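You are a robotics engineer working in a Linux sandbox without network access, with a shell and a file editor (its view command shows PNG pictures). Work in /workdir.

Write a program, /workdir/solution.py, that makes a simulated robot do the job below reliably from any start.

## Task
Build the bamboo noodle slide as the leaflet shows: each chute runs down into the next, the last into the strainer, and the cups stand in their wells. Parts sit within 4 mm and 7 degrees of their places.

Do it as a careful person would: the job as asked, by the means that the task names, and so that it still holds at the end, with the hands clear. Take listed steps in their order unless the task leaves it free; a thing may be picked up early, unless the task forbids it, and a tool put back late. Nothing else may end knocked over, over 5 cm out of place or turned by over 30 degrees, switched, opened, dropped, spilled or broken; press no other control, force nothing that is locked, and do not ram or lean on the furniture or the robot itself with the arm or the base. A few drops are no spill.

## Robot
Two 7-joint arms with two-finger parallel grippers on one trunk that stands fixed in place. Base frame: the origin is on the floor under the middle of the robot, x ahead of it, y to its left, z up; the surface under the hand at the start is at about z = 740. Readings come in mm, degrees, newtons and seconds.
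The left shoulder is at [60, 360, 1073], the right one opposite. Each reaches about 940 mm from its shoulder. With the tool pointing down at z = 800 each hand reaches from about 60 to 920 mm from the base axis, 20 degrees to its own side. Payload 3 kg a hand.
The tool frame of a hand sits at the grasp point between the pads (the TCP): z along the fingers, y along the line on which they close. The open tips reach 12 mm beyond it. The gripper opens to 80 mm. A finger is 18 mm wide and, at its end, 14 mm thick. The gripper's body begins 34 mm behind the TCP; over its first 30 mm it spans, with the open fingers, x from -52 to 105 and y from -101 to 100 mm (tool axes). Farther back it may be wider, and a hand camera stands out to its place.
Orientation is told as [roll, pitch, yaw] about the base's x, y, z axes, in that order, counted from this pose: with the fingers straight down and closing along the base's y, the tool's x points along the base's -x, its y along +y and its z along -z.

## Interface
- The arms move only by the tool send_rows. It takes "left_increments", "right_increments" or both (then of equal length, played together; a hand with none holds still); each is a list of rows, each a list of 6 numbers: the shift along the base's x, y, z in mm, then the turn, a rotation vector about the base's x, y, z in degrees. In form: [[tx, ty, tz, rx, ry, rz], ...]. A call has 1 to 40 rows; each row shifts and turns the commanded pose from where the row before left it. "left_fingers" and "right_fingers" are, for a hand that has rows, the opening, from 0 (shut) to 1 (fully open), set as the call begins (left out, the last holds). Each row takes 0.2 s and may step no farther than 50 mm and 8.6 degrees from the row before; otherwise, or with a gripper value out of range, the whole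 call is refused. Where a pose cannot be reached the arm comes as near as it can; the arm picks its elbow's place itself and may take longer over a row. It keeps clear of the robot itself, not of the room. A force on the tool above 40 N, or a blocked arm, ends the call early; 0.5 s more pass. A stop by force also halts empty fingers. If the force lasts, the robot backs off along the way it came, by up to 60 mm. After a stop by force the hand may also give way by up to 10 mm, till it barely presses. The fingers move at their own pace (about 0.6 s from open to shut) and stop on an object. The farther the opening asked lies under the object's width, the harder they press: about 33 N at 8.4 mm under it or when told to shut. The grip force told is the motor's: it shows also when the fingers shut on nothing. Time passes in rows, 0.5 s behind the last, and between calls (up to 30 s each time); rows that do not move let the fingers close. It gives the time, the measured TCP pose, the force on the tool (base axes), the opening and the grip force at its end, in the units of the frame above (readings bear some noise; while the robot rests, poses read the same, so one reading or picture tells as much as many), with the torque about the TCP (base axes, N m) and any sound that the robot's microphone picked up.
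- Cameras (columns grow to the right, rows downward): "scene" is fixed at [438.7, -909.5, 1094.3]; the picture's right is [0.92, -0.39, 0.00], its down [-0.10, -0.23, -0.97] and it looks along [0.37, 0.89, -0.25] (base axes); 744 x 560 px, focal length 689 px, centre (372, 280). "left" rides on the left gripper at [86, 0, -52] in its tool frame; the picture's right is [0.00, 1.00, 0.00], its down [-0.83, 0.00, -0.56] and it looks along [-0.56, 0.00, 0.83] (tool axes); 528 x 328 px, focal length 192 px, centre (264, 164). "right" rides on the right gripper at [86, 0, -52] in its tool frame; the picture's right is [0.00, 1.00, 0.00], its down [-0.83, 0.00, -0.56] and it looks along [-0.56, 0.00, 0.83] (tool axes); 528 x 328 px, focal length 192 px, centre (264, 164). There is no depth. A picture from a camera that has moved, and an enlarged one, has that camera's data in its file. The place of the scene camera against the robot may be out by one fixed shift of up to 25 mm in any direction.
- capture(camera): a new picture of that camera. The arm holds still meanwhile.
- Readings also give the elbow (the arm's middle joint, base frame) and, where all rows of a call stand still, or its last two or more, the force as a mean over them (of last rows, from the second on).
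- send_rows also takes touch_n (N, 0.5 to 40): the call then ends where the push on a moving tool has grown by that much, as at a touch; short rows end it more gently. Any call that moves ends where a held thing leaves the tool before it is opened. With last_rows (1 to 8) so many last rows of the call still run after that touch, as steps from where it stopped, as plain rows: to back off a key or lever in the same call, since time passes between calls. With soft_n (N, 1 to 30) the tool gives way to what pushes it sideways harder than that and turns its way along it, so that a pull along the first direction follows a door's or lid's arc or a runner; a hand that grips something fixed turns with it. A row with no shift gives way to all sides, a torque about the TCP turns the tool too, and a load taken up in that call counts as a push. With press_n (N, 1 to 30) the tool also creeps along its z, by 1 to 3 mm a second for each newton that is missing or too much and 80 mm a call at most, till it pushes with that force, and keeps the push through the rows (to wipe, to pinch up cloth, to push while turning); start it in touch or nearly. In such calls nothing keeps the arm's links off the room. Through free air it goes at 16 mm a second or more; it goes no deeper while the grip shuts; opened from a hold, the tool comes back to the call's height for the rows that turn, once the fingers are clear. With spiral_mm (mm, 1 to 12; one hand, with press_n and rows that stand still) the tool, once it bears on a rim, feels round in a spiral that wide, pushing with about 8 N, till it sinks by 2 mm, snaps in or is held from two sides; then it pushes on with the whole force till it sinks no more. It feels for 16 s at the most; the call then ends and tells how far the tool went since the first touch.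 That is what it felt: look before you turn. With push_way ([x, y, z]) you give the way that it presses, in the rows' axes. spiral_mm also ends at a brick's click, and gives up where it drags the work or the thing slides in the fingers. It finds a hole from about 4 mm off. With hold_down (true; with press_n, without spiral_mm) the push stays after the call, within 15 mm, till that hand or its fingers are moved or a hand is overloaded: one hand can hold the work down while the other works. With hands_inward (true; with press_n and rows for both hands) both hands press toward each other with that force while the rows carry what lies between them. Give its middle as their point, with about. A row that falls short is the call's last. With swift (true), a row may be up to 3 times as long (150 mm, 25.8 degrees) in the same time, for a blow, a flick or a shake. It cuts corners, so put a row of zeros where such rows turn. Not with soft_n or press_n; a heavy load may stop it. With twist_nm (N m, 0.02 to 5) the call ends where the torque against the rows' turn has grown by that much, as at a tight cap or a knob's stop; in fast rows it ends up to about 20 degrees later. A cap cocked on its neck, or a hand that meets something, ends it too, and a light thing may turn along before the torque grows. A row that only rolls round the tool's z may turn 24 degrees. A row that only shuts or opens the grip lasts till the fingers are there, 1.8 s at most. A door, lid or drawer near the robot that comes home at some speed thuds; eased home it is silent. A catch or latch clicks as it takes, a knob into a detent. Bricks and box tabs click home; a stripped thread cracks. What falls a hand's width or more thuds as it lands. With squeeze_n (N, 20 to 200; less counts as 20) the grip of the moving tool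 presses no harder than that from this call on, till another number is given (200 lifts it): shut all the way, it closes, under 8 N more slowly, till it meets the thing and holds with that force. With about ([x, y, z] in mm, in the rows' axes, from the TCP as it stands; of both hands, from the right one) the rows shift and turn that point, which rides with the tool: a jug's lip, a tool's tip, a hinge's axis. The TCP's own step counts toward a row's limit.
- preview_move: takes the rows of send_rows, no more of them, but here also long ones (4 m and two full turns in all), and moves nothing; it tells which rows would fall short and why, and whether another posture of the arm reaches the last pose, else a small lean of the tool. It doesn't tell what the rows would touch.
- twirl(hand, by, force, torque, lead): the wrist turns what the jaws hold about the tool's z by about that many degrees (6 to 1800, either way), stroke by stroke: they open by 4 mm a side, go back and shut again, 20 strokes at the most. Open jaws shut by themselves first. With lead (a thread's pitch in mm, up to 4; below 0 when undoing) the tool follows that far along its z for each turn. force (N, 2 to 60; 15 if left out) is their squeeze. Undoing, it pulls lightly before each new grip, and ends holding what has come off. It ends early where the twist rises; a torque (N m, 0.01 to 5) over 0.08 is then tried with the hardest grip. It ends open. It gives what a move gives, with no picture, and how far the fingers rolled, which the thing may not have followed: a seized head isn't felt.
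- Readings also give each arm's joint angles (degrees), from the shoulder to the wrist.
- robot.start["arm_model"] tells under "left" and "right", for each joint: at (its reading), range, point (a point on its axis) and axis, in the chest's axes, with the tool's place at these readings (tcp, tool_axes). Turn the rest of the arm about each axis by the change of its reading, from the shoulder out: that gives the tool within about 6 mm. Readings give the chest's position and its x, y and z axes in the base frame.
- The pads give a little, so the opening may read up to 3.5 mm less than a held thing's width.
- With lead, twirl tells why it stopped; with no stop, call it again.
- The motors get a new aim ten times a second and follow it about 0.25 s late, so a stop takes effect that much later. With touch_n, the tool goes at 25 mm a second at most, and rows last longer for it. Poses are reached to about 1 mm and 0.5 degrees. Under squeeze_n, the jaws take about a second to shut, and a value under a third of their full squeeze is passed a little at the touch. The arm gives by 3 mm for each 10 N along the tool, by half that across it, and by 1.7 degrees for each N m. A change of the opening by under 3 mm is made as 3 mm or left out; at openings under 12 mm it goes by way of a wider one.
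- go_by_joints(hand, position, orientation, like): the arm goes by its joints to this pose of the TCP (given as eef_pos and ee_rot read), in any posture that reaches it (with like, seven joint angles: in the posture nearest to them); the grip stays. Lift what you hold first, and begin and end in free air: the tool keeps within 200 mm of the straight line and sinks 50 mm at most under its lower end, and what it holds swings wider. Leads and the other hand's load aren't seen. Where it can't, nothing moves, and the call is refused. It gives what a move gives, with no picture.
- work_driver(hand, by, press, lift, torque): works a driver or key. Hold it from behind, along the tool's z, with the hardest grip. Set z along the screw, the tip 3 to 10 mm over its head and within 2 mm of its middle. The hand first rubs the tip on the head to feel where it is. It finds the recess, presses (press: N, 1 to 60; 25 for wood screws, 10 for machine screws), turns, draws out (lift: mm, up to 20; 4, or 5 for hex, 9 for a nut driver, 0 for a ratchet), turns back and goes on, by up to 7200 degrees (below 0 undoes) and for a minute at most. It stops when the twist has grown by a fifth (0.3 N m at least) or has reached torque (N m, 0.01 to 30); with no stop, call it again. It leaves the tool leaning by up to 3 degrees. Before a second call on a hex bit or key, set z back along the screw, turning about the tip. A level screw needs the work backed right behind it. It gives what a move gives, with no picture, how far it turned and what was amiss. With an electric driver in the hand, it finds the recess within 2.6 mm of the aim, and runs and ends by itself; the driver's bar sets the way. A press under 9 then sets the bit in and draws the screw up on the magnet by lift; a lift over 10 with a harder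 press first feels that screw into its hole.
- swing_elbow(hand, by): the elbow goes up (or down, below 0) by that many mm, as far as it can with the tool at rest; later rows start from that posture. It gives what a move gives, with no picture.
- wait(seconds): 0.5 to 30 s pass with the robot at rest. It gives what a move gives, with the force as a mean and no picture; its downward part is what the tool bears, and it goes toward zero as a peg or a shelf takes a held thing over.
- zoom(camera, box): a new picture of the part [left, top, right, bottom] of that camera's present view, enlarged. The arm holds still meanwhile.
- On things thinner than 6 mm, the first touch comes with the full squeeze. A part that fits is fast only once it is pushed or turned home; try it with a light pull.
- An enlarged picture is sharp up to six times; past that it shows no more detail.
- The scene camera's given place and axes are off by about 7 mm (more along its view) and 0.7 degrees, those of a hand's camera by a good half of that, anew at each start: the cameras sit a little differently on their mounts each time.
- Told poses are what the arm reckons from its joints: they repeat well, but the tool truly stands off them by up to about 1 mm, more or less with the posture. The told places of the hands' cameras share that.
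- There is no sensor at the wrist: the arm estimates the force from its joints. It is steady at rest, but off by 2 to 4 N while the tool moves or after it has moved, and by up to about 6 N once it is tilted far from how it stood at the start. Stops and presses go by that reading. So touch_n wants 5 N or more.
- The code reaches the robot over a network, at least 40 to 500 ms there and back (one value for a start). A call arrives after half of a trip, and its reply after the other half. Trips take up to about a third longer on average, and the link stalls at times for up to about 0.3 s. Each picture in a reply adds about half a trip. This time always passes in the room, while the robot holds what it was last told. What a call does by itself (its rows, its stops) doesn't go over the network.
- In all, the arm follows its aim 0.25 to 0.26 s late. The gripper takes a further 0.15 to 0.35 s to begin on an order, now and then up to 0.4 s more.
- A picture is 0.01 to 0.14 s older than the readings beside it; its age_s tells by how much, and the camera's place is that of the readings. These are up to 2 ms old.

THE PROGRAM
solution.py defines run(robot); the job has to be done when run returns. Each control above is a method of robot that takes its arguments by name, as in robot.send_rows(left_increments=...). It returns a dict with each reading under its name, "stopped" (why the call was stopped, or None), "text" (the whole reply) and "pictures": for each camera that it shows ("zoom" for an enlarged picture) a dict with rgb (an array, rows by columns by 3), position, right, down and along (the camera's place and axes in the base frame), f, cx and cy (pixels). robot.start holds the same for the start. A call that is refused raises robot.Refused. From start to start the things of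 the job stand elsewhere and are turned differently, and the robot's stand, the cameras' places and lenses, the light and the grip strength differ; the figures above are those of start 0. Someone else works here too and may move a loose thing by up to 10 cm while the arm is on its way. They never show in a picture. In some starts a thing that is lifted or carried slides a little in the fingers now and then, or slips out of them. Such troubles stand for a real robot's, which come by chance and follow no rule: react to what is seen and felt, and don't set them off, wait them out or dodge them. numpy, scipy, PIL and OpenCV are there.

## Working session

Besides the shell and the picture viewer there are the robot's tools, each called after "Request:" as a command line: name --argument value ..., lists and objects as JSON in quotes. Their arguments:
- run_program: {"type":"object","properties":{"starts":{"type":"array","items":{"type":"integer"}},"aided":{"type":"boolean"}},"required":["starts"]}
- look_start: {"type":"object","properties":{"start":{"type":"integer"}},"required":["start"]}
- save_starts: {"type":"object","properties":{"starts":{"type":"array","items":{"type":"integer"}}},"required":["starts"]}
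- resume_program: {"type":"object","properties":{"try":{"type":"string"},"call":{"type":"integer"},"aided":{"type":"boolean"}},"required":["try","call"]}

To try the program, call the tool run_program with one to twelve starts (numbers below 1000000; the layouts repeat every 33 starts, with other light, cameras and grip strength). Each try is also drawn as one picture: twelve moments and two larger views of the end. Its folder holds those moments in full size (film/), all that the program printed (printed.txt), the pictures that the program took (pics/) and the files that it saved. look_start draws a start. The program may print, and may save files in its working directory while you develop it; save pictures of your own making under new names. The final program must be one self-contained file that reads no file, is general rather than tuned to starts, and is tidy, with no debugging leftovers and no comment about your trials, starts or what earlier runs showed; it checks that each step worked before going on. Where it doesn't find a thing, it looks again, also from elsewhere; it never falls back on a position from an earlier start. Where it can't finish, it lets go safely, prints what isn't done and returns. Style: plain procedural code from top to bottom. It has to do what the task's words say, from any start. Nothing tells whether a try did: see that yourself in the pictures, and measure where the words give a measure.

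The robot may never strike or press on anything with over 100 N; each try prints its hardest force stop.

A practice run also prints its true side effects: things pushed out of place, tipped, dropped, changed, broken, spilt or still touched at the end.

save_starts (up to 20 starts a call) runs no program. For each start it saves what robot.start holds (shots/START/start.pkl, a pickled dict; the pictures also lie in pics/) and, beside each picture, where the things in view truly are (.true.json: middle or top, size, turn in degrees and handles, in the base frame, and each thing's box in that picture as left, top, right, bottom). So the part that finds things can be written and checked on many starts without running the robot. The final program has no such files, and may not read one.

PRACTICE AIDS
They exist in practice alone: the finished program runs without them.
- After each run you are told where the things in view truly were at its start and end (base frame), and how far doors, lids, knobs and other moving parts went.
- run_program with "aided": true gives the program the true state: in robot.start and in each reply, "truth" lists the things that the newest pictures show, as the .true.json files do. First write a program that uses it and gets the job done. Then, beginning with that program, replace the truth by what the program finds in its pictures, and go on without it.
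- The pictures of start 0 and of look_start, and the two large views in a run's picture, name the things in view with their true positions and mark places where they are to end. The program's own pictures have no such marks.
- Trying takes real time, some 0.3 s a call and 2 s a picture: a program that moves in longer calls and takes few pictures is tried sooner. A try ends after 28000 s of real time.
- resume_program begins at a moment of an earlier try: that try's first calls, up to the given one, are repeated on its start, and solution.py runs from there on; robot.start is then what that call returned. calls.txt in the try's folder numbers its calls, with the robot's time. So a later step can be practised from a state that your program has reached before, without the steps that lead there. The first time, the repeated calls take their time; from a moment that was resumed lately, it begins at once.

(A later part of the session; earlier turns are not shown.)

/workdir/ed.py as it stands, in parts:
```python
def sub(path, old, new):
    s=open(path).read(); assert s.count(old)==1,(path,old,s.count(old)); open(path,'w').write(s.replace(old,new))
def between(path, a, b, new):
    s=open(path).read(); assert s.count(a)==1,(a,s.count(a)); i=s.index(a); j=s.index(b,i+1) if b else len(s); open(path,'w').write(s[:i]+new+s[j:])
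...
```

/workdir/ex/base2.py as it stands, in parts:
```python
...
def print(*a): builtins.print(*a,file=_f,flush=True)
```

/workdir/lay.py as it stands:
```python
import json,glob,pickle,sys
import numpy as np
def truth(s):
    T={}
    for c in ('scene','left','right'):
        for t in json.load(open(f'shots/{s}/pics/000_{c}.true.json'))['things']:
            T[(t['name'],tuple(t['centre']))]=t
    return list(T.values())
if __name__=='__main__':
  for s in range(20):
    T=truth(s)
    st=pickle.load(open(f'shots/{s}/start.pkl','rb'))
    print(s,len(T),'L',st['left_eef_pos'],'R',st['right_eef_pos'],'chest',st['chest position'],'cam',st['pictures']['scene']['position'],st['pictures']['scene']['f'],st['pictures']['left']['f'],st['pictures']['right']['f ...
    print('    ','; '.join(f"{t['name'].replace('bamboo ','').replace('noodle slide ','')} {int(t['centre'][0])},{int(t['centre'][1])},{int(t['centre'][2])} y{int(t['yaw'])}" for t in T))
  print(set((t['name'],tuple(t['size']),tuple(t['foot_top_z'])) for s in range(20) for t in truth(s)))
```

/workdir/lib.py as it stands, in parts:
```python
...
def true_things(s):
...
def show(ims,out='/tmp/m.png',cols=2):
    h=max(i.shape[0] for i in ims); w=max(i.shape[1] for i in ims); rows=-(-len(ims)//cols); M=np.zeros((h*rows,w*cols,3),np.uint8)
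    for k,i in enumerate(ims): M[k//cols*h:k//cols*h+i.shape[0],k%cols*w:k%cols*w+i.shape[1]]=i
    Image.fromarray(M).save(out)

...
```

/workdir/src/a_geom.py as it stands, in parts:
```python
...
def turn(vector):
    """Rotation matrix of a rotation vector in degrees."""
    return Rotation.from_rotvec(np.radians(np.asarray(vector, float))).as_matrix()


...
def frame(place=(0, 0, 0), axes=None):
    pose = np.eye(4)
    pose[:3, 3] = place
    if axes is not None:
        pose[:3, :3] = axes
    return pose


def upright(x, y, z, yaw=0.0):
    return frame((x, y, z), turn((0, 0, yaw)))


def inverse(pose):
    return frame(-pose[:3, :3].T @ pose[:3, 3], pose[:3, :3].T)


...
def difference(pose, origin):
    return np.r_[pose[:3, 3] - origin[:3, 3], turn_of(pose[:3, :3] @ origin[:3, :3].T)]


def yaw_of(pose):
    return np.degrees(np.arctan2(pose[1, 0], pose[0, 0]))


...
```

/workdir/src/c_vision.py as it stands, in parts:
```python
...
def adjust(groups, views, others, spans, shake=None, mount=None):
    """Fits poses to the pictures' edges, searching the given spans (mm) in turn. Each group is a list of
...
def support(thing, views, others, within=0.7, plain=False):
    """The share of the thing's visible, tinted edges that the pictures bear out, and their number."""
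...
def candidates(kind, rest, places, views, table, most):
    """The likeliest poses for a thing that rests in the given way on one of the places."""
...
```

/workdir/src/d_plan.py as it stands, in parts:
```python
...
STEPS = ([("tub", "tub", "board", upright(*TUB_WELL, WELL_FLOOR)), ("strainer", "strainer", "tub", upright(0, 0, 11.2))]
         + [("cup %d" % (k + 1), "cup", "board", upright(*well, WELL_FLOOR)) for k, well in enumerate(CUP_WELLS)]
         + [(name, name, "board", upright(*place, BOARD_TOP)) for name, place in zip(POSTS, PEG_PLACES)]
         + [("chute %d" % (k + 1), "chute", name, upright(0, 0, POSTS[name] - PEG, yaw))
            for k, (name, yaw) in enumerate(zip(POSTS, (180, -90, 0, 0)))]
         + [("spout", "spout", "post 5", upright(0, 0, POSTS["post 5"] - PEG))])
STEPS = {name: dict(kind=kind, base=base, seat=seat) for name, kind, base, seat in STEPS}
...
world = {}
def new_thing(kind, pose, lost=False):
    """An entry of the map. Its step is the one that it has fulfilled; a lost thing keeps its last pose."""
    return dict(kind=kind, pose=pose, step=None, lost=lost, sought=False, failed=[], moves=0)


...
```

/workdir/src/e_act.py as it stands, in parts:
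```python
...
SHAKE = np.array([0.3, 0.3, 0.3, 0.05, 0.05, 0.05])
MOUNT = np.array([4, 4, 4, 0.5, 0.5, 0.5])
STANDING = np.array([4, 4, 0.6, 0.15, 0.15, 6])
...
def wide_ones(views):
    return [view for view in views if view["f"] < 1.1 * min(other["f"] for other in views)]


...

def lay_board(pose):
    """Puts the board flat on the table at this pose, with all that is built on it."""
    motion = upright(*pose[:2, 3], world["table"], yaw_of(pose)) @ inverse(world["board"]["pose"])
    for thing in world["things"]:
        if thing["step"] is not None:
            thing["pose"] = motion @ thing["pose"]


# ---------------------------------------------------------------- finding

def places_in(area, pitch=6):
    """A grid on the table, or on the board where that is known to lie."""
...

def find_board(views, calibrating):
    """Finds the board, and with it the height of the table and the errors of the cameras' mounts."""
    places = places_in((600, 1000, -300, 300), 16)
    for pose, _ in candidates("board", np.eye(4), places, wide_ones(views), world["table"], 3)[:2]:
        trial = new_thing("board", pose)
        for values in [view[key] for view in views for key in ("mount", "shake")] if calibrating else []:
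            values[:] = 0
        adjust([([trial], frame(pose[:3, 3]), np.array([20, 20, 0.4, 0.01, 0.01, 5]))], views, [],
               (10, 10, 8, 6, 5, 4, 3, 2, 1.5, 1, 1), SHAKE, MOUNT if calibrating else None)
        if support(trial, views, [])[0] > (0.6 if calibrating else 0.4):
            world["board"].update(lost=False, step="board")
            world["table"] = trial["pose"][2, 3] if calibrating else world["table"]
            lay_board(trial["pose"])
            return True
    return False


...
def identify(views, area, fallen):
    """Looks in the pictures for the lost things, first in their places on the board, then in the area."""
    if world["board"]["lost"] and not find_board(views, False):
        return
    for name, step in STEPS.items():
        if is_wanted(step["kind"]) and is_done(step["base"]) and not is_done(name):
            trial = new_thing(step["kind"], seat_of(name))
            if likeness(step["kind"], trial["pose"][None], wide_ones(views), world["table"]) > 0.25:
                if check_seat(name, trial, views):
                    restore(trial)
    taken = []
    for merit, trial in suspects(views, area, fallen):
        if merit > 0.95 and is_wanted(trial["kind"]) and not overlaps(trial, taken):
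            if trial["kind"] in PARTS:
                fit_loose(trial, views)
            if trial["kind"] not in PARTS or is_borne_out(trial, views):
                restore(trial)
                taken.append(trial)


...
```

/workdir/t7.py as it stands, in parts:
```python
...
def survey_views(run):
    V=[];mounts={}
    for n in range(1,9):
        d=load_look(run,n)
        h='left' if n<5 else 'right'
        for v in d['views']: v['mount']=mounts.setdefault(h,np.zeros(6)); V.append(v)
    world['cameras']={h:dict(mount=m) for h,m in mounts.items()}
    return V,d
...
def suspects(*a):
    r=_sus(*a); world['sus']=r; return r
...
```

```bash
cd /workdir; sed -n 330,641p src/e_act.py; cat src/z_debug.py; cat ex/sab.py
```

```text
def lookout(hand, numbers, *subjects):
    """Takes pictures from a standpoint over the table, raised as far as it takes to be clear."""
    for rise in range(0, 240, 30):
        tool = tool_of(np.array(numbers, float) + (-rise / 2, 0, rise, 0, 0, 0))
        if strain(hand, tool) < np.inf and room(hand, tool, 80, surroundings()) >= AMPLE:
            if travel(hand, tool):
                set_fingers(hand, 80)
                return look(hand, *subjects)
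            break
    return []


def examine(hand, place):
    """Looks at a place closely from up to three sides, and identifies what is there."""
    camera, views, spins = world["cameras"][hand]["told"], [], []
    for distance, lean, spin in block((250, 310, 390), (15, -10, -30), (0, -60, -120, -180, 50)):
        axes = tool_of(np.array([0, 0, 0, 0, lean, spin * SIDE[hand]]))[:3, :3]
        tool = frame(place - axes @ carry(camera, (0, 0, distance)), axes)
        if len(spins) < 3 and spin not in spins and tool[2, 3] > 900 and strain(hand, tool) < 2:
            in_sight = not hidden(place[None] + (0, 0, 15), (tool @ camera)[:3, 3], bodies_of(present())).any()
            if in_sight and room(hand, tool, 80, surroundings()) >= AMPLE and travel(hand, tool):
                views += look(hand, place + drum(70, -20, 70, 40))
                spins.append(spin)
    if views:
        check_map(views[:1])
        identify(views, area_round(place, 130), True)


def survey():
    """Finds the board, calibrates the hand cameras on it, and finds the parts and the leaflet."""
    views = []
    middle, sides = block((680, 880), (-190, 170), [760]), block((700, 960), (170, 420), (780, 930))
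    park("right")
    for hand in HANDS:
        for numbers in LOOKOUTS[hand]:
            views += lookout(hand, numbers, *([middle, sides] if hand == "left" else [middle]))
        park(hand)
    if not views or not find_board(views, True):
        return False
    identify(views, TABLE, False)
    return True


def search(first):
    """Checks the map and looks over the whole table for lost things, beginning with the given hand."""
    views, world["doubt"] = [], False
    climb(first)
    for hand in (first, other_hand(first)):
        for numbers in LOOKOUTS[hand][::-1]:
            fresh = lookout(hand, numbers)
            if fresh:
                adjust([assembly()], fresh, present(), (3, 2, 1), SHAKE)
                check_map(fresh)
                views += fresh
            if len(views) > 1:
                identify(views, TABLE, False)
                if not missing():
                    return
        seen = []
        for merit, trial in suspects(views, TABLE, True) if views and not world["board"]["lost"] else []:
            place = middle_of(trial)
            is_new = all(np.linalg.norm(place - other) > 80 for other in seen) and not overlaps(trial, loose_parts())
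            if merit > 0.6 and len(seen) < 4 and is_new and is_wanted(trial["kind"]) and SIDE[hand] * place[1] > -150:
                examine(hand, place)
                seen.append(place)
        if not missing():
            return
        park(hand)


# ---------------------------------------------------------------- taking and placing

CLASPED = np.array([2.0, 0.7, 2.0, 1.0, 3.0, 1.0])
PINCHED = np.array([2.0, 1.0, 2.0, 3.0, 4.0, 4.0])
TRIES = [(0, 0, 0), (0, 0, 0), (0, 0, 4), (0, 0, -4), (-2, 0, 0), (2, 0, 0), (0, 2, 0), (0, -2, 0)]


def is_holding(hand):
    """Whether the fingers stand as they did when they had just taken the part."""
    return abs(opening_now(hand) - world["width"]) < 1.5 + 0.05 * world["width"]


def approach(move):
    """Comes to the part in two stages, looking at it and at its neighbours each time. False if they have changed."""
    hand, thing, grip = move["hand"], move["thing"], move["grip"]
    standoff, views = backed(thing["pose"] @ grip["tool"], STANDOFF), []
    rises = (max(90, 990 - standoff[2, 3]), 90, 60, 130, 180)
    overviews = [raised(backed(standoff, back), rise) for rise in rises for back in (0, 40)]
    overviews = [tool for tool in overviews if strain(hand, tool) < np.inf and room(hand, tool, 70, surroundings()) > 8]
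    for tool in overviews[:1] + [None]:
        if not views and not overviews:
            set_fingers(hand, grip["opening"])
        if not travel(hand, backed(thing["pose"] @ grip["tool"], STANDOFF) if tool is None else tool):
            thing["failed"].append((hand, grip))
            return False
        set_fingers(hand, grip["opening"])
        fresh, expected = look(hand, skin_of(thing)), thing["pose"]
        views += fresh
        fit_loose(thing, views, 0.05)
        share, count = support(thing, fresh, present())
        if share < 0.4 and count > 30 or tool is None and not is_borne_out(thing, views):
            thing.update(pose=expected, lost=True)
        if not check_map(fresh) or thing["lost"]:
            identify(fresh, area_round(middle_of(thing), 250), False)
            return False
    return True


def carrying_path(move, start, hold):
    """Waypoints from a tool pose to where the part, held in this way, hovers over its goal, or None."""
    hand, thing, end = move["hand"], move["thing"], raised(move["goal"], LIFT) @ inverse(hold)
    path = route(hand, start, end, move["grip"]["width"], surroundings(thing), (thing["kind"], hold))[0]
    return path and path + [path[-1] - (0, 0, LIFT - HOVER, 0, 0, 0)]


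def take(move):
    """Goes to the part, plans its way, grips it and lifts it clear. Gives that way, or None."""
    hand, thing, grip = move["hand"], move["thing"], move["grip"]
    if not approach(move):
        return None
    tool = thing["pose"] @ grip["tool"]
    if strain(hand, tool, 718) == np.inf or room(hand, tool, grip["opening"], surroundings(thing)) < 1:
        return None
    path = carrying_path(move, raised(tool, LIFT), inverse(grip["tool"]))
    if path and (is_at(hand, backed(tool, STANDOFF), 4, 4) or travel(hand, backed(tool, STANDOFF))):
        if feel_to(hand, backed(tool, STANDOFF - 12), tool, (0, 0, 0), 5, 9) and is_at(hand, tool, 3, 2):
            set_fingers(hand, 0)
            if abs(opening_now(hand) - grip["width"]) < max(2.2, 0.12 * grip["width"]):
                thing["hold"], world["width"] = inverse(tool_now(hand)) @ thing["pose"], opening_now(hand)
                thing["moves"] += 1
                return path if glide(hand, raised(tool, LIFT), 8) else None
            set_fingers(hand, grip["opening"])
        glide(hand, backed(tool, STANDOFF), 9)
    thing["failed"].append((hand, grip))
    return None


def measure_held(move):
    """Measures how the part sits in the fingers, and in the same pictures where the assembly is."""
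    hand, thing = move["hand"], move["thing"]
    tool = tool_now(hand)
    thing["pose"] = tool @ thing["hold"]
    views = look(hand, carry(thing["pose"], drum(45, -HOVER, 45, 0)) if move["step"] else skin_of(thing))
    leeway = PINCHED if move["grip"]["width"] < 10 else CLASPED
    groups = [([thing], tool, leeway)] + ([assembly()] if move["step"] else [])
    if move["step"] and MODELS[thing["kind"]]["symmetry"]:
        views += look(other_hand(hand), carry(thing["pose"], drum(70, -60, 70, 60)), whole=False)
    spans = (3, 3, 2, 1.5, 1, 1, 0.7, 0.7)
    adjust(groups, views, present(), spans, SHAKE)
    share = support(thing, views, present())[0]
    if share < 0.5:
        first, sliding = thing["pose"], leeway * (3, 1, 4, 2, 3, 2)
        thing["pose"] = polish(thing["kind"], first, tool, sliding, views[:1], world["table"], (6, 5, 3, 2, 1.5, 1), 1500)[0]
        adjust(groups, views, present(), spans, SHAKE)
        if support(thing, views, present())[0] < share + 0.05 + np.linalg.norm(difference(thing["pose"], first)) / 90:
            thing["pose"] = first
    share = support(thing, views, present())[0]
    check_map(views[:1])
    unshake = views[0]["told"] @ inverse(nudged(views[0]["told"], views[0]["shake"]))
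    for member in (member for group in groups for member in group[0]):
        member["pose"] = unshake @ member["pose"]
    thing["hold"] = inverse(tool) @ thing["pose"]
    return share > 0.35


def line_up(move, offset):
    """Brings the held part over its goal by sight. Gives the tool's pose with the part at home, or None."""
    hand, thing, name = move["hand"], move["thing"], move["step"]
    for _ in range(4):
        if not is_holding(hand) or not measure_held(move) and name or name and not is_done(STEPS[name]["base"]):
            return None
        goal = nearest_like(seat_of(name), thing) if name else move["goal"]
        tool = nudged(goal, np.r_[offset[:2], 0, 0, 0, offset[2]]) @ inverse(thing["hold"])
        if strain(hand, tool, 718) == np.inf or room(hand, tool, opening_now(hand), surroundings(thing)) < 0:
            return None
        if is_at(hand, raised(tool, HOVER), 5, 1.8 + abs(offset[2])):
            break
        glide(hand, raised(tool, HOVER), 8)
    return tool


def put(move, path):
    """Carries the held part over its goal, lines it up and lowers it by touch. True if it went home."""
    hand, thing = move["hand"], move["thing"]
    if not path or not follow(hand, path, 20):
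        return False
    for offset in TRIES if move["step"] else TRIES[:2]:
        tool = line_up(move, offset)
        if tool is None:
            return False
        feel_to(hand, raised(tool, PEG + 5), raised(tool, -4), thing["hold"][:3, 3], 2.2, 7)
        if not is_holding(hand):
            return False
        if tool_now(hand)[2, 3] - tool[2, 3] < 3.5:
            return True
        glide(hand, raised(tool, HOVER), 6)
    return False


def set_down(move, origin):
    """Puts a part that cannot be placed as it is held back on the table; failing that, where it came from."""
    hand, thing, tried = move["hand"], move["thing"], 0
    spots_ = ([origin] if is_standing(dict(pose=origin)) else []) + free_spots(thing, np.eye(4))[:200]
    yaws = range(0, 360, 45) if MODELS[thing["kind"]]["symmetry"] < 360 else [0]
    for goal in (spot @ upright(0, 0, 0, yaw) for spot in spots_ for yaw in yaws):
        if tried < 4 and is_holding(hand):
            if access(hand, goal @ inverse(thing["hold"]), move["grip"]["opening"], surroundings(thing)) < 5:
                tried, aside = tried + 1, dict(move, goal=goal, step=None)
                if put(aside, carrying_path(aside, world["aims"][hand], thing["hold"])):
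                    return True
    path = is_holding(hand) and carrying_path(dict(move, goal=origin), world["aims"][hand], inverse(move["grip"]["tool"]))
    if path:
        follow(hand, path, 20)
    return False


def lower_until_borne(move):
    """Lowers whatever the fingers still hold until something bears it, as far as the hand has room."""
    hand, points, depth = move["hand"], surroundings(move["thing"]), 0
    while depth < 300 and room(hand, raised(world["aims"][hand], -depth - 4), move["grip"]["opening"], points) > 2:
        depth += 4
    glide(hand, raised(world["aims"][hand], -depth), 4, touch_n=6)


def carry_out(move):
    """Makes one move: takes a part, puts it into its place or onto the table, lets go and looks at it."""
    hand, thing, step = move["hand"], move["thing"], move["step"]
    path = take(move)
    if "hold" not in thing:
        return
    origin = thing["pose"]
    is_down = put(move, path)
    if not is_down and is_holding(hand):
        thing["failed"].append((hand, move["grip"]))
        is_down, step = set_down(move, origin), None
    if not is_down and opening_now(hand) > 1.5:
        lower_until_borne(move)
    thing["pose"] = tool_now(hand) @ thing.pop("hold")
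    if opening_now(hand) > 1.5:
        set_fingers(hand, move["grip"]["opening"])
        glide(hand, backed(world["aims"][hand], STANDOFF), 9)
    if is_down:
        views = look(hand, skin_of(thing))
        if step:
            thing["lost"] = not check_seat(step, thing, views)
        else:
            fit_loose(thing, views, 0.05)
            thing["lost"] = not is_borne_out(thing, views)
        check_map(views)
    else:
        thing.update(pose=raised(thing["pose"], world["table"] - skin_of(thing)[:, 2].min()), lost=True)
        world["doubt"] = True
    lay_board(world["board"]["pose"])


def install(name):
    """Works on one step of the leaflet until its part is in place or no way is left."""
    for _ in range(16):
        if world["doubt"] or any(not thing["sought"] for thing in missing()):
            search(world["hand"])
            for thing in missing():
                thing["sought"] = True
        move = next_move(name) if is_done(STEPS[name]["base"]) and not is_done(name) else dict(cost=np.inf)
        if move["cost"] == np.inf:
            return
        world["hand"] = move["hand"]
        park(other_hand(move["hand"]))
        if is_contorted(move["hand"]):
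            park(move["hand"])
        carry_out(move)


def inspect():
    """Takes both hands away and checks the slide from both sides."""
    for hand in HANDS:
        park(hand)
    for hand in HANDS if not world["board"]["lost"] else ():
        views = look(hand, np.vstack([skin_of(thing) for thing in assembly()[0]]), whole=False)
        if views:
            adjust([assembly()], views, present(), (4, 3, 2, 1.5, 1), SHAKE)
            check_map(views)


def begin(robot):
    """Sets up an empty map, learns where the cameras sit on the hands, and raises the hands."""
    chest, board = np.array(robot.start["chest position"]), new_thing("board", np.eye(4), True)
    things = [new_thing(kind, np.eye(4), True) for kind, count in dict(PARTS, leaflet=1).items() for _ in range(count)]
    world.update(robot=robot, reading=robot.start, things=[board] + things, board=board, table=740.0, doubt=False,
                 shoulders={hand: chest + robot.start["arm_model"][hand]["point"][0] for hand in HANDS},
                 cameras={}, aims={}, hand="left", width=0.0)
    for hand in HANDS:
        camera = view_of(robot.start["pictures"][hand], np.zeros(6), np.zeros(6), [])
        world["cameras"][hand] = dict(camera, told=inverse(tool_now(hand)) @ camera["told"])
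        world["aims"][hand] = tool_now(hand)
    for hand in HANDS:
        glide(hand, raised(world["aims"][hand], max(0, 1090 - world["aims"][hand][2, 3])), 30)


def run(robot):
    begin(robot)
    if survey() or survey():
        for _ in range(3):
            for name in STEPS:
                install(name)
            inspect()
            if all(is_done(name) for name in STEPS):
                break
            for thing in missing():
                thing["sought"] = False
    undone = [name for name in STEPS if not is_done(name)]
    print("Not done: " + ", ".join(undone) if undone else "The noodle slide is built.")


# ---- debug layer (development only)
import builtins, pickle, time, traceback, functools
np.set_printoptions(suppress=True, linewidth=200, precision=1)
_f = open('out.txt', 'w'); _depth = [0]; _n = [0]; _t0 = time.time()
def log(*a): builtins.print('%5.0f' % world.get('reading', {}).get('time', 0), ' ' * _depth[0], *a, file=_f, flush=True)
def _short(a):
    if isinstance(a, dict) and 'grip' in a:
        g = a['grip']; return '<%s %s w%d lean%d hd%d step=%s cost%.1f at %s goal %s>' % (a['hand'], a['thing']['kind'], g['width'], np.degrees(np.arccos(min(1, -g['tool'][2, 2]))), g['heading'], a.get('step'), a['cost'], _short(a['thing']['pose']), _short(a['goal']))
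    if isinstance(a, dict) and 'kind' in a and 'pose' in a: return '<%s %s>' % (a['kind'], _short(a['pose']))
    if isinstance(a, np.ndarray) and a.shape == (4, 4): return '(%.1f,%.1f,%.1f|y%.1f l%.1f)' % (*a[:3, 3], yaw_of(a), lean_of(a))
    if isinstance(a, list): return '[%d]' % len(a)
    if isinstance(a, tuple): return '(' + ','.join(_short(x) for x in a) + ')'
    if isinstance(a, (float, np.floating)): return '%.2f' % a
    return str(a)[:60]
def _wrap(name, before=True, after=None):
    fn = globals()[name]
    @functools.wraps(fn)
    def w(*a, **k):
        if before: log(name, *[_short(x) for x in a])
        _depth[0] += 1; t = time.process_time()
        try: r = fn(*a, **k)
        finally: _depth[0] -= 1
        t = time.process_time() - t
        if after:
            after(r, *a, **k)
            if t > 8 and name != 'follow': log('cpu', name, '%.0f' % t)
        elif not before or (r is not None and r is not True): log(name, '->', _short(r), *([] if before else [_short(x) for x in a]), 'cpu %.0f' % t if t > 3 else '')
        return r
    globals()[name] = w
class _Robot:
    def __init__(s, r): s.Refused = r.Refused; s.r = r; s.start = r.start; s.calls = 0
    def __getattr__(s, name):
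        def f(**k):
            r = getattr(s.r, name)(**k); s.calls += 1
            if name == 'send_rows' and (r['stopped'] or 'touch_n' in k):
                h = 'left' if 'left_increments' in k else 'right'
                log('  #%d' % s.calls, 'STOP' if r['stopped'] else 'no touch', str(r['stopped'])[:150], r[h + '_eef_pos'], 'F', r[h + '_force'], 'o', r[h + '_opening'])
            if 'sound' in str(r.get('text', '')).lower() and name == 'send_rows': log('  SOUND', [l for l in r['text'].split('\n') if 'sound' in l.lower()])
            if name == 'go_by_joints': log('NOTE go_by_joints', r[k['hand'] + '_joint angles'])
            if 'truth' in r and name == 'capture': s.truth = r['truth']
            return r
        return f
def _after_look(views, hand, *s, **k):
    _n[0] += 1
    slim = [dict({k: v for k, v in view.items() if k not in ('logs', 'clues')}, jpg=cv2.imencode('.png', view['raw'][..., ::-1])[1], raw=None) for view in views]
    pickle.dump(dict(views=slim, things=[{k: v for k, v in t.items() if k != 'failed'} for t in world['things']], table=world['table'], reading={k: v for k, v in world['reading'].items() if k != 'pictures'}, truth=getattr(world['robot'], 'truth', None)), open('look%03d.pkl' % _n[0], 'wb'))
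    log('look%03d' % _n[0], '#%d' % world['robot'].calls, hand, numbers_of(hand, tool_now(hand)), [int(v['f']) for v in views], 'o', opening_now(hand), 'q', np.round(world['reading'][hand + '_joint angles'][3:]))
_view_of = view_of
def view_of(picture, *a): return dict(_view_of(picture, *a), raw=np.asarray(picture['rgb']))
def _after_held(r, move):
    th = move['thing']; d = difference(th['hold'] @ move['grip']['tool'], np.eye(4))
    log('held', r, 'slip(tool)', d, 'pose', _short(th['pose']), 'board', _short(world['board']['pose']), 'sup', _last.get(id(th)))
_last = {}
def _after_support(r, thing, *a, **k): _last[id(thing)] = (round(float(r[0]), 2), r[1])
def _after_travel(r, hand, path, pace):
    tool = tool_of(path[-1]); d = difference(tool_now(hand), tool)
    if not r or np.abs(d).max() > 2: log('travel', r, hand, numbers_of(hand, tool), 'err', d, world['reading'][hand + '_joint angles'])
def _after_map(r, views):
    if not r: log('check_map lost', [(_short(t), _last.get(id(t))) for t in world['things'] if t['lost']])
def _after_identify(r, *a): log('identified', *[_short(t) + ('LOST' if t['lost'] else '') for t in world['things'] if t['step'] in (None, 'board')], [c['mount'] for c in world['cameras'].values()])
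def _after_seat(r, name, thing, views):
    if r or any(thing is t for t in world['things']): log('check_seat', name, r, difference(thing['pose'], nearest_like(seat_of(name), thing)), _last.get(id(thing)))
def _after_fingers(r, hand, o):
    if o == 0: log('closed', opening_now(hand), world['reading'][hand + '_grasp_force'], world['reading'][hand + '_force'])
def _after_settle(r, hand, tool):
    if not is_at(hand, tool, .6, .4): log('settle', r, difference(tool_now(hand), tool), world['reading'][hand + '_joint angles'])
def _after_feel(r, hand, start, end, point, *a):
    log('felt', r, 'off at point', carry(tool_now(hand), point) - carry(end, point), 'track', difference(tool_now(hand), world['aims'][hand]))
def _after_route(r, *a):
    if r[0] is None: log('NO ROUTE', a[0], numbers_of(a[0], a[1]), numbers_of(a[0], a[2]))
    elif r[1] < 6: log('NOTE tight route', r[1])
for _name in ('install', 'carry_out', 'search', 'set_down', 'survey', 'examine', 'inspect', 'lower_until_borne'): _wrap(_name)
def _after_fit(r, thing, *a): log('fit_loose', _short(thing))
def _after_next(r, name):
    if r['cost'] == np.inf: log('NOTE no move for', name)
def _after_suspects(r, views, area, fallen): log('suspects', np.round(area), fallen, *['%.2f%s' % (m, _short(t)) for m, t in r[:8]])
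def _after_borne(r, thing, views):
    if not r and _last.get(id(thing))[0] > 0.25: log('not borne out', _short(thing), _last.get(id(thing)))
for _name, _fn in dict(fit_loose=_after_fit, next_move=_after_next, suspects=_after_suspects, is_borne_out=_after_borne).items(): _wrap(_name, False, _fn)
def _only_false(name):
    _wrap(name, False, lambda r, *a, **k: None if r else log(name, 'FAILED'))
for _name in ('take', 'put', 'approach', 'park'): _only_false(_name)
for _name, _fn in dict(look=_after_look, measure_held=_after_held, support=_after_support, follow=_after_travel, check_map=_after_map, identify=_after_identify, check_seat=_after_seat, set_fingers=_after_fingers, feel_to=_after_feel, route=_after_route).items(): _wrap(_name, False, _fn)
_run = run
def run(robot):
    try: _run(_Robot(robot))
    except Exception:
        log(traceback.format_exc()); raise
    log('END real %.0f cpu %.0f' % (time.time() - _t0, time.process_time()))

# ---- test fixture: lets go of a part at a random point of its way
_follow = follow; _dice = []
_ODDS = dict(tub=.15, strainer=.15, cup=.15, chute=.3, spout=.5)
def follow(hand, path, pace):
    held = [t for t in world['things'] if 'hold' in t]
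    if not _dice: _dice.append(np.random.default_rng(int(abs(world['robot'].start['left_eef_pos'][0] * 10)) + 1))
    if held and not held[0].get('dropped') and _dice[0].random() < _ODDS.get(held[0]['kind'], .25):
        held[0]['dropped'] = True
        poses = [pose for a, b in zip(path, path[1:]) for pose in poses_between(a, b, pace) + [tool_of(b)] * 2]
        k = _dice[0].integers(0, max(1, len(poses) - 6))
        if k and not send(hand, poses[:k]): return False
        send(hand, poses[k:k + 5], **{hand + '_fingers': min(1, (world['width'] + 12) / 80)})
        at = poses[min(k + 2, len(poses) - 1)] @ held[0]['hold']
        log('NOTE let go of', held[0]['kind'], 'at', np.round(at[:3, 3] - (0, 0, 740)), 'row', k, 'of', len(poses))
        send(hand, [world['aims'][hand]], **{hand + '_fingers': 0}); world['doubt'] = True
        return False
    return _follow(hand, path, pace)
```

```bash
cd /workdir; cat t14.py lib.py ed.py cases.py story.py; ls runs | tr '\n' ' '; df -h . | tail -1
```

```text
# calibration check against the truth
from t7 import *
import lay
def truth_of(run):
    T={}
    for n in range(1,9):
        for t in load_look(run,n)['truth'] or []:
            if t['name'] in NM: T[(t['name'],tuple(np.round(np.array(t['centre'])/20)))]=t
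    out=[]
    for t in T.values():
        k=NM[t['name']]; P=upright(*t['centre'][:2],740,t['yaw'])
        if k=='spout': P=P@frame((-14,0,0))
        if k=='chute': P=P@frame((1,0,0))
        out.append(new_thing(k,P))
    return out
def true_mounts(V,T):
    for v in V: v['mount'][:]=0; v['shake'][:]=0
    adjust([(T,np.eye(4),np.full(6,1e-3))],V,[],(10,10,8,8,6,6,5,4,3,3,2,2,1.5,1,1),SHAKE,MOUNT*2)
    return [c['mount'].copy() for c in world['cameras'].values()]
if __name__=='__main__':
  for run in sys.argv[1:]:
    T=truth_of(run); V,d=survey_views(run)
    tm=true_mounts(V,T); b=[t for t in T if t['kind']=='board'][0]
    s0=[round(np.mean([support(t,[v for v in V if v['mount'] is c['mount']],T)[0] for t in T]),2) for c in world['cameras'].values()]
    board = new_thing("board", np.eye(4), True); world.update(things=[board],board=board,table=740.); ok=find_board(V,True)
    m=[c['mount'].copy() for c in world['cameras'].values()]
    print(run,ok,'true',*tm,s0); print('     err',m[0]-tm[0],m[1]-tm[1],'board',difference(board['pose'],b['pose'])[[0,1,2,5]],[round(support(board,[v for v in V if v['mount'] is c['mount']],[])[0],2) for c in world['cameras'].values()],flush=True)
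import glob,pickle,time,sys,json,os
os.environ['OPENBLAS_NUM_THREADS']='1'
from PIL import Image
for f in sorted(glob.glob('/workdir/src/[0-9a-y]*.py')): exec(compile(open(f).read(),f,'exec'))
from montage import montage
np.set_printoptions(suppress=True,linewidth=170,precision=2)
NM={'noodle slide board':'board','shortest bamboo post':'post 1','short bamboo post':'post 2','medium bamboo post':'post 3','tall bamboo post':'post 4','tallest bamboo post':'post 5','bamboo chute':'chute','bamboo water spout':'spout','wooden tub':'tub','red strainer':'strainer','dipping cup':'cup'}
def true_things(s):
    from lay import truth
    out=[]
    for t in truth(s):
        k=NM[t['name']]; T=upright(*t['centre'][:2],740,t['yaw'])
        if k=='spout': T=T@frame((-14,0,0))
        if k=='chute': T=T@frame((1,0,0))
        out.append(dict(kind=k,pose=T))
    return out
def tool_read(r,h): return frame(r[h+'_eef_pos'],Rotation.from_euler('xyz',r[h+'_ee_rot'],degrees=True).as_matrix()@np.diag([-1.,1,-1]))
def load_views(path,scene=False):
    L=pickle.load(open(path,'rb')); mounts={h:np.zeros(6) for h in('left','right','scene')}; shakes={}; V=[]
    for tag,rep,r in L:
        h=rep['camera']
        if h=='scene' and not scene: continue
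        p=list(rep['pictures'].values())[0]; hh='left' if h=='scene' else h
        v=view_of(p,mounts[h],shakes.setdefault((h,tuple(np.round(p['position']))),np.zeros(6)),[(tool_read(r,hh),b) for b in fingers_at(r[hh+'_opening'])+[PALM]]); v['hand']=h; v['tag']=tag; v['rgb']=p['rgb']; v['r']=r; V.append(v)
    return V,mounts
def overlay(view,things,scale=1,bodies=()):
    im=np.ascontiguousarray(view['rgb'] if 'rgb' in view else np.clip(np.exp(view['logs'])-12,0,255).astype(np.uint8))
    im=cv2.resize(im,None,fx=scale,fy=scale,interpolation=cv2.INTER_CUBIC)
    f=lambda p:tuple(int(x) for x in ((p+.5)*scale-.5)*8)
    for t in things:
        e=visible_edges(t,view,things)
        if len(e)==0: continue
        e=placed(t['pose'],e); miss,c,g=measure_edges(view,e,1.2); ok=(abs(miss)<np.maximum(.8,.6*np.linalg.norm(g,axis=1)))&(c>.06)
        for p,o in zip(project(view,e[:,:3])[0],ok): cv2.circle(im,f(p),8,(255,0,255) if o else (255,160,0),-1,cv2.LINE_AA,3)
    for pose,b in bodies:
        px,d,_=project(view,carry(pose,b['corners']))
        if (d>5).all(): cv2.polylines(im,[cv2.convexHull((((px+.5)*scale-.5)).astype(np.int32))],True,(255,255,0),1)
    return im
def show(ims,out='/tmp/m.png',cols=2):
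    h=max(i.shape[0] for i in ims); w=max(i.shape[1] for i in ims); rows=-(-len(ims)//cols); M=np.zeros((h*rows,w*cols,3),np.uint8)
    for k,i in enumerate(ims): M[k//cols*h:k//cols*h+i.shape[0],k%cols*w:k%cols*w+i.shape[1]]=i
    Image.fromarray(M).save(out)

def load_look(run,n):
    d=pickle.load(open('/workdir/runs/%s/look%03d.pkl'%(run,n),'rb'))
    for v in d['views']:
        v['rgb']=np.ascontiguousarray(cv2.imdecode(v['jpg'],1)[...,::-1]); v['logs']=np.log(cv2.GaussianBlur(v['rgb'].astype(np.float32),(0,0),.8)+12)
    for t in d['things']: t['failed']=[]
    b=[t for t in d['things'] if t['kind']=='board']
    world.update(things=d['things'],table=d['table'],board=b[0] if b else None,reading=d['reading'],shoulders={h:np.array([60,360*SIDE[h],1073.]) for h in HANDS})
    return d
def sub(path, old, new):
    s=open(path).read(); assert s.count(old)==1,(path,old,s.count(old)); open(path,'w').write(s.replace(old,new))
def between(path, a, b, new):
    s=open(path).read(); assert s.count(a)==1,(a,s.count(a)); i=s.index(a); j=s.index(b,i+1) if b else len(s); open(path,'w').write(s[:i]+new+s[j:])
P='/workdir/src/d_plan.py'; E='/workdir/src/e_act.py'; M='/workdir/src/b_models.py'; V='/workdir/src/c_vision.py'; Z='/workdir/src/z_debug.py'; G='/workdir/src/a_geom.py'
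# collects fallen cases: for each search, its looks and the truth of the lost things
from lib import *
import re
def cases(runs):
    out=[];seen=[]
    for run in runs:
        cur=None; groups=[]
        for l in open('runs/%s/out.txt'%run):
            if ' search ' in l or 'NOTE looking' in l: cur=dict(run=run,wide=[],close=[]); groups.append(cur); mode='wide'
            elif ' examine ' in l and cur: mode='close'; cur['close'].append([])
            elif 'carry_out' in l or ' inspect' in l: cur=None
            m=re.search(r'look(\d+) #.*?\] \[(.*?)\]',l)
            if m and cur:
                if ',' in m.group(2) and mode=='close': cur['close'][-1].append(int(m.group(1)))
                else: cur['wide'].append(int(m.group(1)))
        for g in groups:
            if not g['wide'] or not os.path.exists('runs/%s/look%03d.pkl'%(run,g['wide'][-1])): continue
            T={}
            for n in g['wide']:
                d=pickle.load(open('runs/%s/look%03d.pkl'%(run,n),'rb'))
                for t in d['truth'] or []:
                    if t['name'] in NM and t.get('tilt',0)>8 and t['centre'][2]>700: T[(NM[t['name']],tuple(np.round(np.array(t['centre'])/30)))]=t
            lost={t['kind'] for t in d['things'] if t['lost']}
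            for (k,_),t in T.items():
                key=(run,k,tuple(np.round(np.array(t['centre'])/15)))
                if k in lost and key not in seen: seen.append(key); out.append(dict(g,kind=k,centre=np.array(t['centre']),tilt=t['tilt'],yaw=t['yaw']))
    return out
if __name__=='__main__':
    C=cases(['012_start10','012_start14']+['013_start%d'%s for s in (15,17,18,19,36,37)]+['011_start%d'%s for s in (0,1,3,5,8,10)])
    pickle.dump(C,open('cases.pkl','wb'))
    for i,c in enumerate(C): print(i,c['run'],c['kind'],c['centre'],c['tilt'],len(c['wide']),[len(x) for x in c['close']])
import sys,re
# story.py RUN_startS [t0 t1] : one line per move
t0,t1=(int(sys.argv[2]),int(sys.argv[3])) if len(sys.argv)>2 else (0,1e9)
out=[]
for l in open('runs/%s/out.txt'%sys.argv[1]):
    m=re.match(r' *(\d+) ',l)
    if not m: out.append(l[:100].rstrip()); continue
    t=int(m.group(1))
    if not t0<=t<=t1: continue
    l=re.sub(r'(\d)\.\d\b',r'\1',l.rstrip())
    m=re.search(r'carry_out <(\w)\w+ (.*?) w(\d+) lean(\d+).*step=(.*?) cost(\S+) at \((.*?)\|y\S+ l(\d+)\) goal \((.*?)\|y\S+ l(\d+)',l)
    if m:
        g=m.groups(); plain=g[4]!='None'
        out.append('%d %s %s%s'%(t,g[0],g[4] if plain else g[1],'' if plain else ' w%s c%s (%s%s)>(%s%s)'%(g[2],g[5],g[6],'~'*(int(g[7])>20),g[8],'~'*(int(g[9])>20)))); continue
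    add=None
    if 'let go of' in l: add='DROP'+re.sub(r'[ .]+',' ',re.search(r'\[(.*?)\]',l).group(0))
    elif 'left the tool' in l: add='SLIP'
    elif 'STOP' in l and 'changed by as much' not in l: add='FORCE'
    elif 'check_map lost' in l: add='maplost'
    elif ' search ' in l: add='search'
    elif ' examine ' in l: add='ex'
    elif 'no move for' in l: add='NOMOVE'
    elif 'FAILED' in l and 'put' not in l and not ('take' in l and out and out[-1].endswith('approach!')): add=l.split()[1]+'!'
    elif 'set_down <' in l: add='set_down'
    elif 'NO ROUTE' in l: add='noroute'
    elif 'check_seat' in l and 'False' in l: add='seat!'
    elif ' inspect' in l: out.append('%d inspect'%t)
    elif 'END' in l: out.append(l)
    if add and out: out[-1]+=' '+add
s='; '.join(out)
print(re.sub(r'( \w+!?)\1{2,}',r'\1*',s))
002_start1 003_start0 004_start0 005_start0 006_start1 006_start10 006_start11 006_start12 006_start14 006_start2 006_start5 006_start8 007_start0 008_start0 009_start0 009_start3 010_start1 010_start10 010_start11 010_start12 010_start13 010_start2 010_start4 010_start5 010_start6 010_start7 010_start8 010_start9 011_start0 011_start1 011_start10 011_start3 011_start5 011_start8 012_start1 012_start10 012_start11 012_start13 012_start14 012_start2 012_start5 012_start8 013_start15 013_start16 013_start17 013_start18 013_start19 013_start33 013_start36 013_start37 /dev/vda        252G  3.4G   78G   5% /
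```

```bash
cd /workdir; cat t7.py; time python3 t14.py 013_start33 013_start15 013_start16 013_start19 013_start17
```

```text
# offline survey from saved looks
from lib import *
import resource
def survey_views(run):
    V=[];mounts={}
    for n in range(1,9):
        d=load_look(run,n)
        h='left' if n<5 else 'right'
        for v in d['views']: v['mount']=mounts.setdefault(h,np.zeros(6)); V.append(v)
    world['cameras']={h:dict(mount=m) for h,m in mounts.items()}
    return V,d
_sus=suspects
def suspects(*a):
    r=_sus(*a); world['sus']=r; return r
import lib; lib.suspects=suspects
def do_survey(views):
    board = new_thing("board", np.eye(4), True)
    things = [new_thing(kind, np.eye(4), True) for kind, count in dict(PARTS, leaflet=1).items() for _ in range(count)]
    world.update(things=[board]+things,board=board,table=740.)
    assert find_board(views,True)
    identify(views,TABLE,False)
if __name__=='__main__':
  for run in sys.argv[1:]:
    t0=time.time(); V,d=survey_views(run); do_survey(V); T=true_things(int(run.split('start')[1])%33)
    err=[min(np.linalg.norm(t['pose'][:2,3]-u['pose'][:2,3]) for u in T if u['kind']==t['kind']) for t in world['things'] if t['kind']!='leaflet']
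    print(run,'%.0fs'%(time.time()-t0),'MB',resource.getrusage(0).ru_maxrss//1024,'max err %.1f'%max(err),[t['kind'] for t in world['things'] if t['lost']],world['things'][-1]['pose'][:2,3],'%.1f'%yaw_of(world['things'][-1]['pose']))
    acc=[(m,t) for m,t in world['sus'] if any(t['pose'] is u['pose'] for u in present())]
    rej=[(m,t) for m,t in world['sus'] if not any(np.linalg.norm(middle_of(t)[:2]-middle_of(u)[:2])<40 for u in present())]
    print('   lowest accepted',['%s %.2f'%(t['kind'],m) for m,t in acc[-3:]],'best elsewhere',['%s %.2f %s'%(t['kind'],m,t['pose'][:2,3].round()) for m,t in rej[:3]])
    print('   support',sorted(['%.2f %s'%(support(t,V,present())[0],t['kind']) for t in present()])[:3])
013_start33 True true [ 0.72  0.14  1.46 -0.13  0.58 -0.5 ] [ -8.49 -12.08   6.13  -0.94   0.76   0.24] [np.float64(0.74), np.float64(0.38)]
     err [ 0.81  0.73 -0.18  0.03 -0.16  0.37] [ 5.49  8.73  1.88  1.04 -0.56  0.09] board [-1.11 -0.51 -0.09 -0.13] [np.float64(0.87), np.float64(0.36)]
013_start15 True true [ 1.11 -1.36 -7.84  0.18  0.16 -0.07] [-2.03  4.54  2.72 -0.37  0.26  0.2 ] [np.float64(0.78), np.float64(0.78)]
     err [ 0.18  0.42 -0.09  0.03 -0.03  0.07] [0.1  0.04 0.25 0.02 0.02 0.04] board [-0.52  0.4  -0.01 -0.08] [np.float64(0.86), np.float64(0.87)]
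013_start16 True true [-4.56 -0.04  8.71 -0.31  0.28  0.1 ] [-3.39  4.18 -0.41 -0.52  0.27  0.31] [np.float64(0.74), np.float64(0.8)]
     err [-0.22  0.62  0.19  0.03  0.03 -0.01] [ 0.39  0.35 -0.13  0.27 -0.05  0.  ] board [ 0.97 -0.24  0.25 -0.24] [np.float64(0.86), np.float64(0.58)]
013_start19 True true [  1.19  -0.82 -14.15  -0.37  -0.02  -0.32] [ 2.81 -0.43 -6.46  0.    0.31 -0.44] [np.float64(0.78), np.float64(0.75)]
     err [-0.2   0.66  0.2   0.06  0.01  0.05] [ 0.07  0.08  0.36  0.01 -0.04  0.08] board [ 0.67 -0.83 -0.09 -0.02] [np.float64(0.87), np.float64(0.82)]
013_start17 True true [-1.8   1.   -3.53 -0.01 -0.26  0.55] [ 1.32 -2.16  7.41  0.32 -0.16  0.06] [np.float64(0.76), np.float64(0.82)]
     err [ 0.74  0.21  0.15 -0.01 -0.09  0.12] [ 0.54 -0.07  0.16 -0.01 -0.05  0.16] board [ 0.26  0.26  0.03 -0.22] [np.float64(0.87), np.float64(0.87)]
real	0m28.371s
user	0m27.969s
sys	0m0.311s
```

```bash
cd /workdir; cat > /tmp/e1.py <<'EOF'
from ed import *
between(E,'def find_board(views, calibrating):','def suspects(','''def board_guesses(views):
    places = places_in((600, 1000, -300, 300), 16)
    return [pose for pose, _ in candidates("board", np.eye(4), places, wide_ones(views), world["table"], 3)[:2]]


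def fit_board(pose, views, spans, mount=None):
    """The board's pose as fitted from a guess, and how well the pictures bear it out."""
    trial = new_thing("board", pose)
    for view in views:
        view["shake"][:] = 0
    adjust([([trial], frame(pose[:3, 3]), np.array([20, 20, 0.4, 0.01, 0.01, 5]))], views, [], spans, SHAKE, mount)
    return trial["pose"], support(trial, views, [])[0]


def calibrate(views):
    """Finds the board, and with it the height of the table and the errors of the cameras' mounts. Each camera
    is first fitted by itself, from as many guesses at its mount as it takes."""
    chance, fits = np.random.default_rng(0), []
    for camera in world["cameras"].values():
        mount, trials = camera["mount"], []
        own = [view for view in views if view["mount"] is mount]
        mount[:] = 0
        guesses = board_guesses(own) if len(own) > 3 else []
        while guesses and len(trials) < 60 and not any(share > 0.8 for share, _, _ in trials):
            mount[:] = chance.normal(size=6) * MOUNT * min(len(trials) / 4, 1.5)
            pose, share = fit_board(guesses[-(len(trials) % 5 == 4)], own, BROAD, MOUNT)
            trials.append((share, pose, mount.copy()))
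        if not trials:
            return False
        _, pose, mount[:] = max(trials, key=lambda trial: trial[0])
        fits.append((pose, own))
    pose, _ = fit_board(fits[0][0], views, BROAD[4:], MOUNT)
    if min(support(new_thing("board", pose), own, [])[0] for _, own in fits) < 0.65:
        return False
    world["table"] = pose[2, 3]
    lay_board(pose)
    return True


def find_board(views):
    for guess in board_guesses(views):
        pose, share = fit_board(guess, views, BROAD)
        if share > 0.4:
            lay_board(pose)
            return True
    return False


''')
between(E,'def lay_board(pose):','# -----','''def lay_board(pose):
    """Puts the board flat on the table at this pose, with all that is built on it."""
    before, flat = world["board"]["pose"], upright(*pose[:2, 3], world["table"], yaw_of(pose))
    for thing in world["things"]:
        if thing["step"] in STEPS:
            thing["pose"] = flat @ np.linalg.inv(before) @ thing["pose"]
    world["board"].update(pose=flat, step="board", lost=False)


''')
sub(E,'''    lay_board(world["board"]["pose"])


def install''','''    if not world["board"]["lost"]:
        lay_board(world["board"]["pose"])


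def install''')
sub(E,'not find_board(views, False)','not find_board(views)')
sub(E,'if not views or not find_board(views, True):','if not calibrate(views):')
sub(E,'MOUNT = np.array([4, 4, 4, 0.5, 0.5, 0.5])','MOUNT = np.array([5, 5, 8, 0.5, 0.5, 0.5])\nBROAD = (10, 10, 8, 6, 5, 4, 3, 2, 1.5, 1, 1)')
EOF
PYTHONPATH=. python3 /tmp/e1.py
sed -i 's/assert find_board(views,True)/assert calibrate(views)/' t7.py
cat > t15.py <<'EOF'
# calibration robustness: extra mount errors are added to the told poses
from t7 import *
n=[0]; _fb=fit_board
def fit_board(*a): n[0]+=1; return _fb(*a)
import lib; lib.fit_board=fit_board
def cal(V):
    board = new_thing("board", np.eye(4), True); world.update(things=[board],board=board,table=740.); n[0]=0
    for v in V: v.pop('clues',None); v['shake'][:]=0
    ok=calibrate(V); return ok,board['pose'],[c['mount'].copy() for c in world['cameras'].values()],[round(float(support(board,[v for v in V if v['mount'] is c['mount']],[])[0]),2) for c in world['cameras'].values()]
rng=np.random.default_rng(5)
for run in sys.argv[2:]:
    V,d=survey_views(run); t=time.time(); ok,P,m,s=cal(V)
    T=[t_ for t_ in true_things(int(run.split('start')[1])%33) if t_['kind']=='board'][0]['pose']
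    print(run,ok,n[0],'%.0fs'%(time.time()-t),np.round(m[0],1),np.round(m[1],1),s,np.round(difference(P,T)[[0,1,2,5]],1),flush=True)
    told=[v['told'].copy() for v in V]; cams=list(world['cameras'].values())
    for k in range(int(sys.argv[1])):
        e=[rng.normal(size=6)*(7,7,11,.6,.6,.6) for _ in range(2)]
        for v,t0 in zip(V,told):
            i=int(v['mount'] is cams[1]['mount'])
            v['told']=t0@frame(m[i][:3],turn(m[i][3:]))@inverse(frame(e[i][:3],turn(e[i][3:])))
        ok,P2,m2,s2=cal(V)
        err=max(np.abs(m2[i]-e[i])[:3].max() for i in range(2))
        print('     ',ok,n[0],'err %.1f'%err,s2,np.round(e[0][:3]),np.round(e[1][:3]),'BAD' if err>2 or not ok else '',flush=True)
EOF
(python3 t15.py 2 013_start33 013_start15 013_start16 013_start19 > /tmp/a.txt 2>&1 & python3 t15.py 2 013_start17 013_start18 013_start36 013_start37 > /tmp/b.txt 2>&1; wait); cat /tmp/a.txt /tmp/b.txt
```

```text
013_start33 True 34 8s [ 0.6  0.3  1.4 -0.1  0.6 -0.5] [-3.2 -6.5 10.2  0.3 -0.2 -0.3] [0.87, 0.86] [0.6 0.1 0.1 0.3]
      True 117 err 0.2 [0.87, 0.86] [-6. -9. -3.] [-4. -5.  8.] 
      False 74 err 13.9 [0.07, 0.11] [-7. 11.  2.] [-4. -3. -8.] BAD
013_start15 True 62 12s [ 1.3 -1.  -7.9  0.2  0.1 -0. ] [-1.9  4.6  3.  -0.4  0.3  0.2] [0.86, 0.87] [-0.5  0.4 -0.  -0.1]
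      True 20 err 0.1 [0.86, 0.87] [  3.   6. -18.] [-9.  0. -0.] 
      True 20 err 0.2 [0.86, 0.87] [-8. -9.  2.] [-14.   2. -12.] 
013_start16 True 62 11s [-4.6  0.6  9.  -0.3  0.3  0.2] [-3.2  3.9 -0.2 -0.6  0.2  0.5] [0.86, 0.85] [ 0.6 -0.3  0.1 -0.4]
      True 21 err 0.1 [0.86, 0.85] [-2. -2. 11.] [-2. -6. 16.] 
      True 19 err 0.1 [0.86, 0.86] [ 6.  6. -7.] [ 1. -0.  7.] 
013_start19 True 39 8s [  1.   -0.1 -14.1  -0.3  -0.   -0.3] [ 2.9 -0.3 -6.2  0.   0.3 -0.4] [0.87, 0.82] [ 0.6 -0.8  0.  -0. ]
      True 62 err 0.7 [0.87, 0.73] [ 1. -6. 10.] [  7.  -3. -11.] 
      False 64 err 11.7 [0.08, 0.09] [ -9.   4. -13.] [-0.  9. -6.] BAD
013_start17 True 3 3s [-1.1  1.2 -3.4 -0.  -0.3  0.7] [ 1.9 -2.2  7.6  0.3 -0.2  0.2] [0.87, 0.87] [ 0.3  0.3  0.1 -0.2]
      False 121 err 8.8 [0.09, 0.1] [-6. -9. -3.] [-4. -5.  8.] BAD
      False 74 err 18.0 [0.1, 0.07] [-7. 11.  2.] [-4. -3. -8.] BAD
013_start18 True 3 3s [-1.3 -1.8  2.6  0.2  0.1 -0.1] [ 0.9  1.3 -3.9 -0.1  0.2 -0.3] [0.87, 0.87] [-0.6  0.9  0.   0.1]
      True 63 err 0.1 [0.87, 0.86] [  3.   6. -18.] [-9.  0. -0.] 
      True 20 err 0.1 [0.87, 0.87] [-8. -9.  2.] [-14.   2. -12.] 
013_start36 True 4 3s [-1.6  3.2 -5.3  0.4  0.5  0.3] [-5.5  1.3  1.5 -0.2 -0.2 -0.3] [0.84, 0.84] [ 0.3  0.4  0.1 -0.5]
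      True 21 err 0.2 [0.84, 0.84] [-2. -2. 11.] [-2. -6. 16.] 
      True 19 err 0.0 [0.84, 0.84] [ 6.  6. -7.] [ 1. -0.  7.] 
013_start37 True 3 3s [-0.6  0.2 -2.2  0.1  0.1 -0. ] [-4.8  3.7 -5.5  0.1  0.1  0. ] [0.84, 0.86] [-1.   0.6  0.1  0.3]
      True 56 err 0.2 [0.85, 0.86] [ 1. -6. 10.] [  7.  -3. -11.] 
      False 64 err 7.3 [0.07, 0.16] [ -9.   4. -13.] [-0.  9. -6.] BAD
```

```bash
cd /workdir; cat > /tmp/d1.py <<'EOF'
from t7 import *
for run in ('013_start15','013_start16','013_start33','013_start19'):
    V,d=survey_views(run)
    T=[t_ for t_ in true_things(int(run.split('start')[1])%33) if t_['kind']=='board'][0]['pose']
    board = new_thing("board", np.eye(4), True); world.update(things=[board],board=board,table=740.)
    print(run,T[:3,3],yaw_of(T))
    for c in world['cameras'].values():
        own=[v for v in V if v['mount'] is c['mount']]
        print('  all',[np.round(difference(g,T)[[0,1,2,5]]) for g in board_guesses(own)])
        for v in wide_ones(own):
            G=candidates("board", np.eye(4), places_in((600, 1000, -300, 300), 16), [v], 740., 3)
            print('     one',[(np.round(difference(g,T)[[0,1,2,5]]),round(s,2)) for g,s in G])
V,d=survey_views('013_start15')
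show([v['rgb'] for v in wide_ones(V)],cols=3)
EOF
PYTHONPATH=. python3 /tmp/d1.py
```

```text
Traceback (most recent call last):
  File "/tmp/d1.py", line 1, in <module>
    from t7 import *
  File "/workdir/t7.py", line 2, in <module>
    from lib import *
  File "/workdir/lib.py", line 4, in <module>
    for f in sorted(glob.glob('/workdir/src/[0-9a-y]*.py')): exec(compile(open(f).read(),f,'exec'))
                                                             ~~~~^^^^^^^^^^^^^^^^^^^^^^^^^^^^^^^^^^
  File "/workdir/src/0_head.py", line 7, in <module>
    import cv2
ModuleNotFoundError: No module named 'cv2'
```

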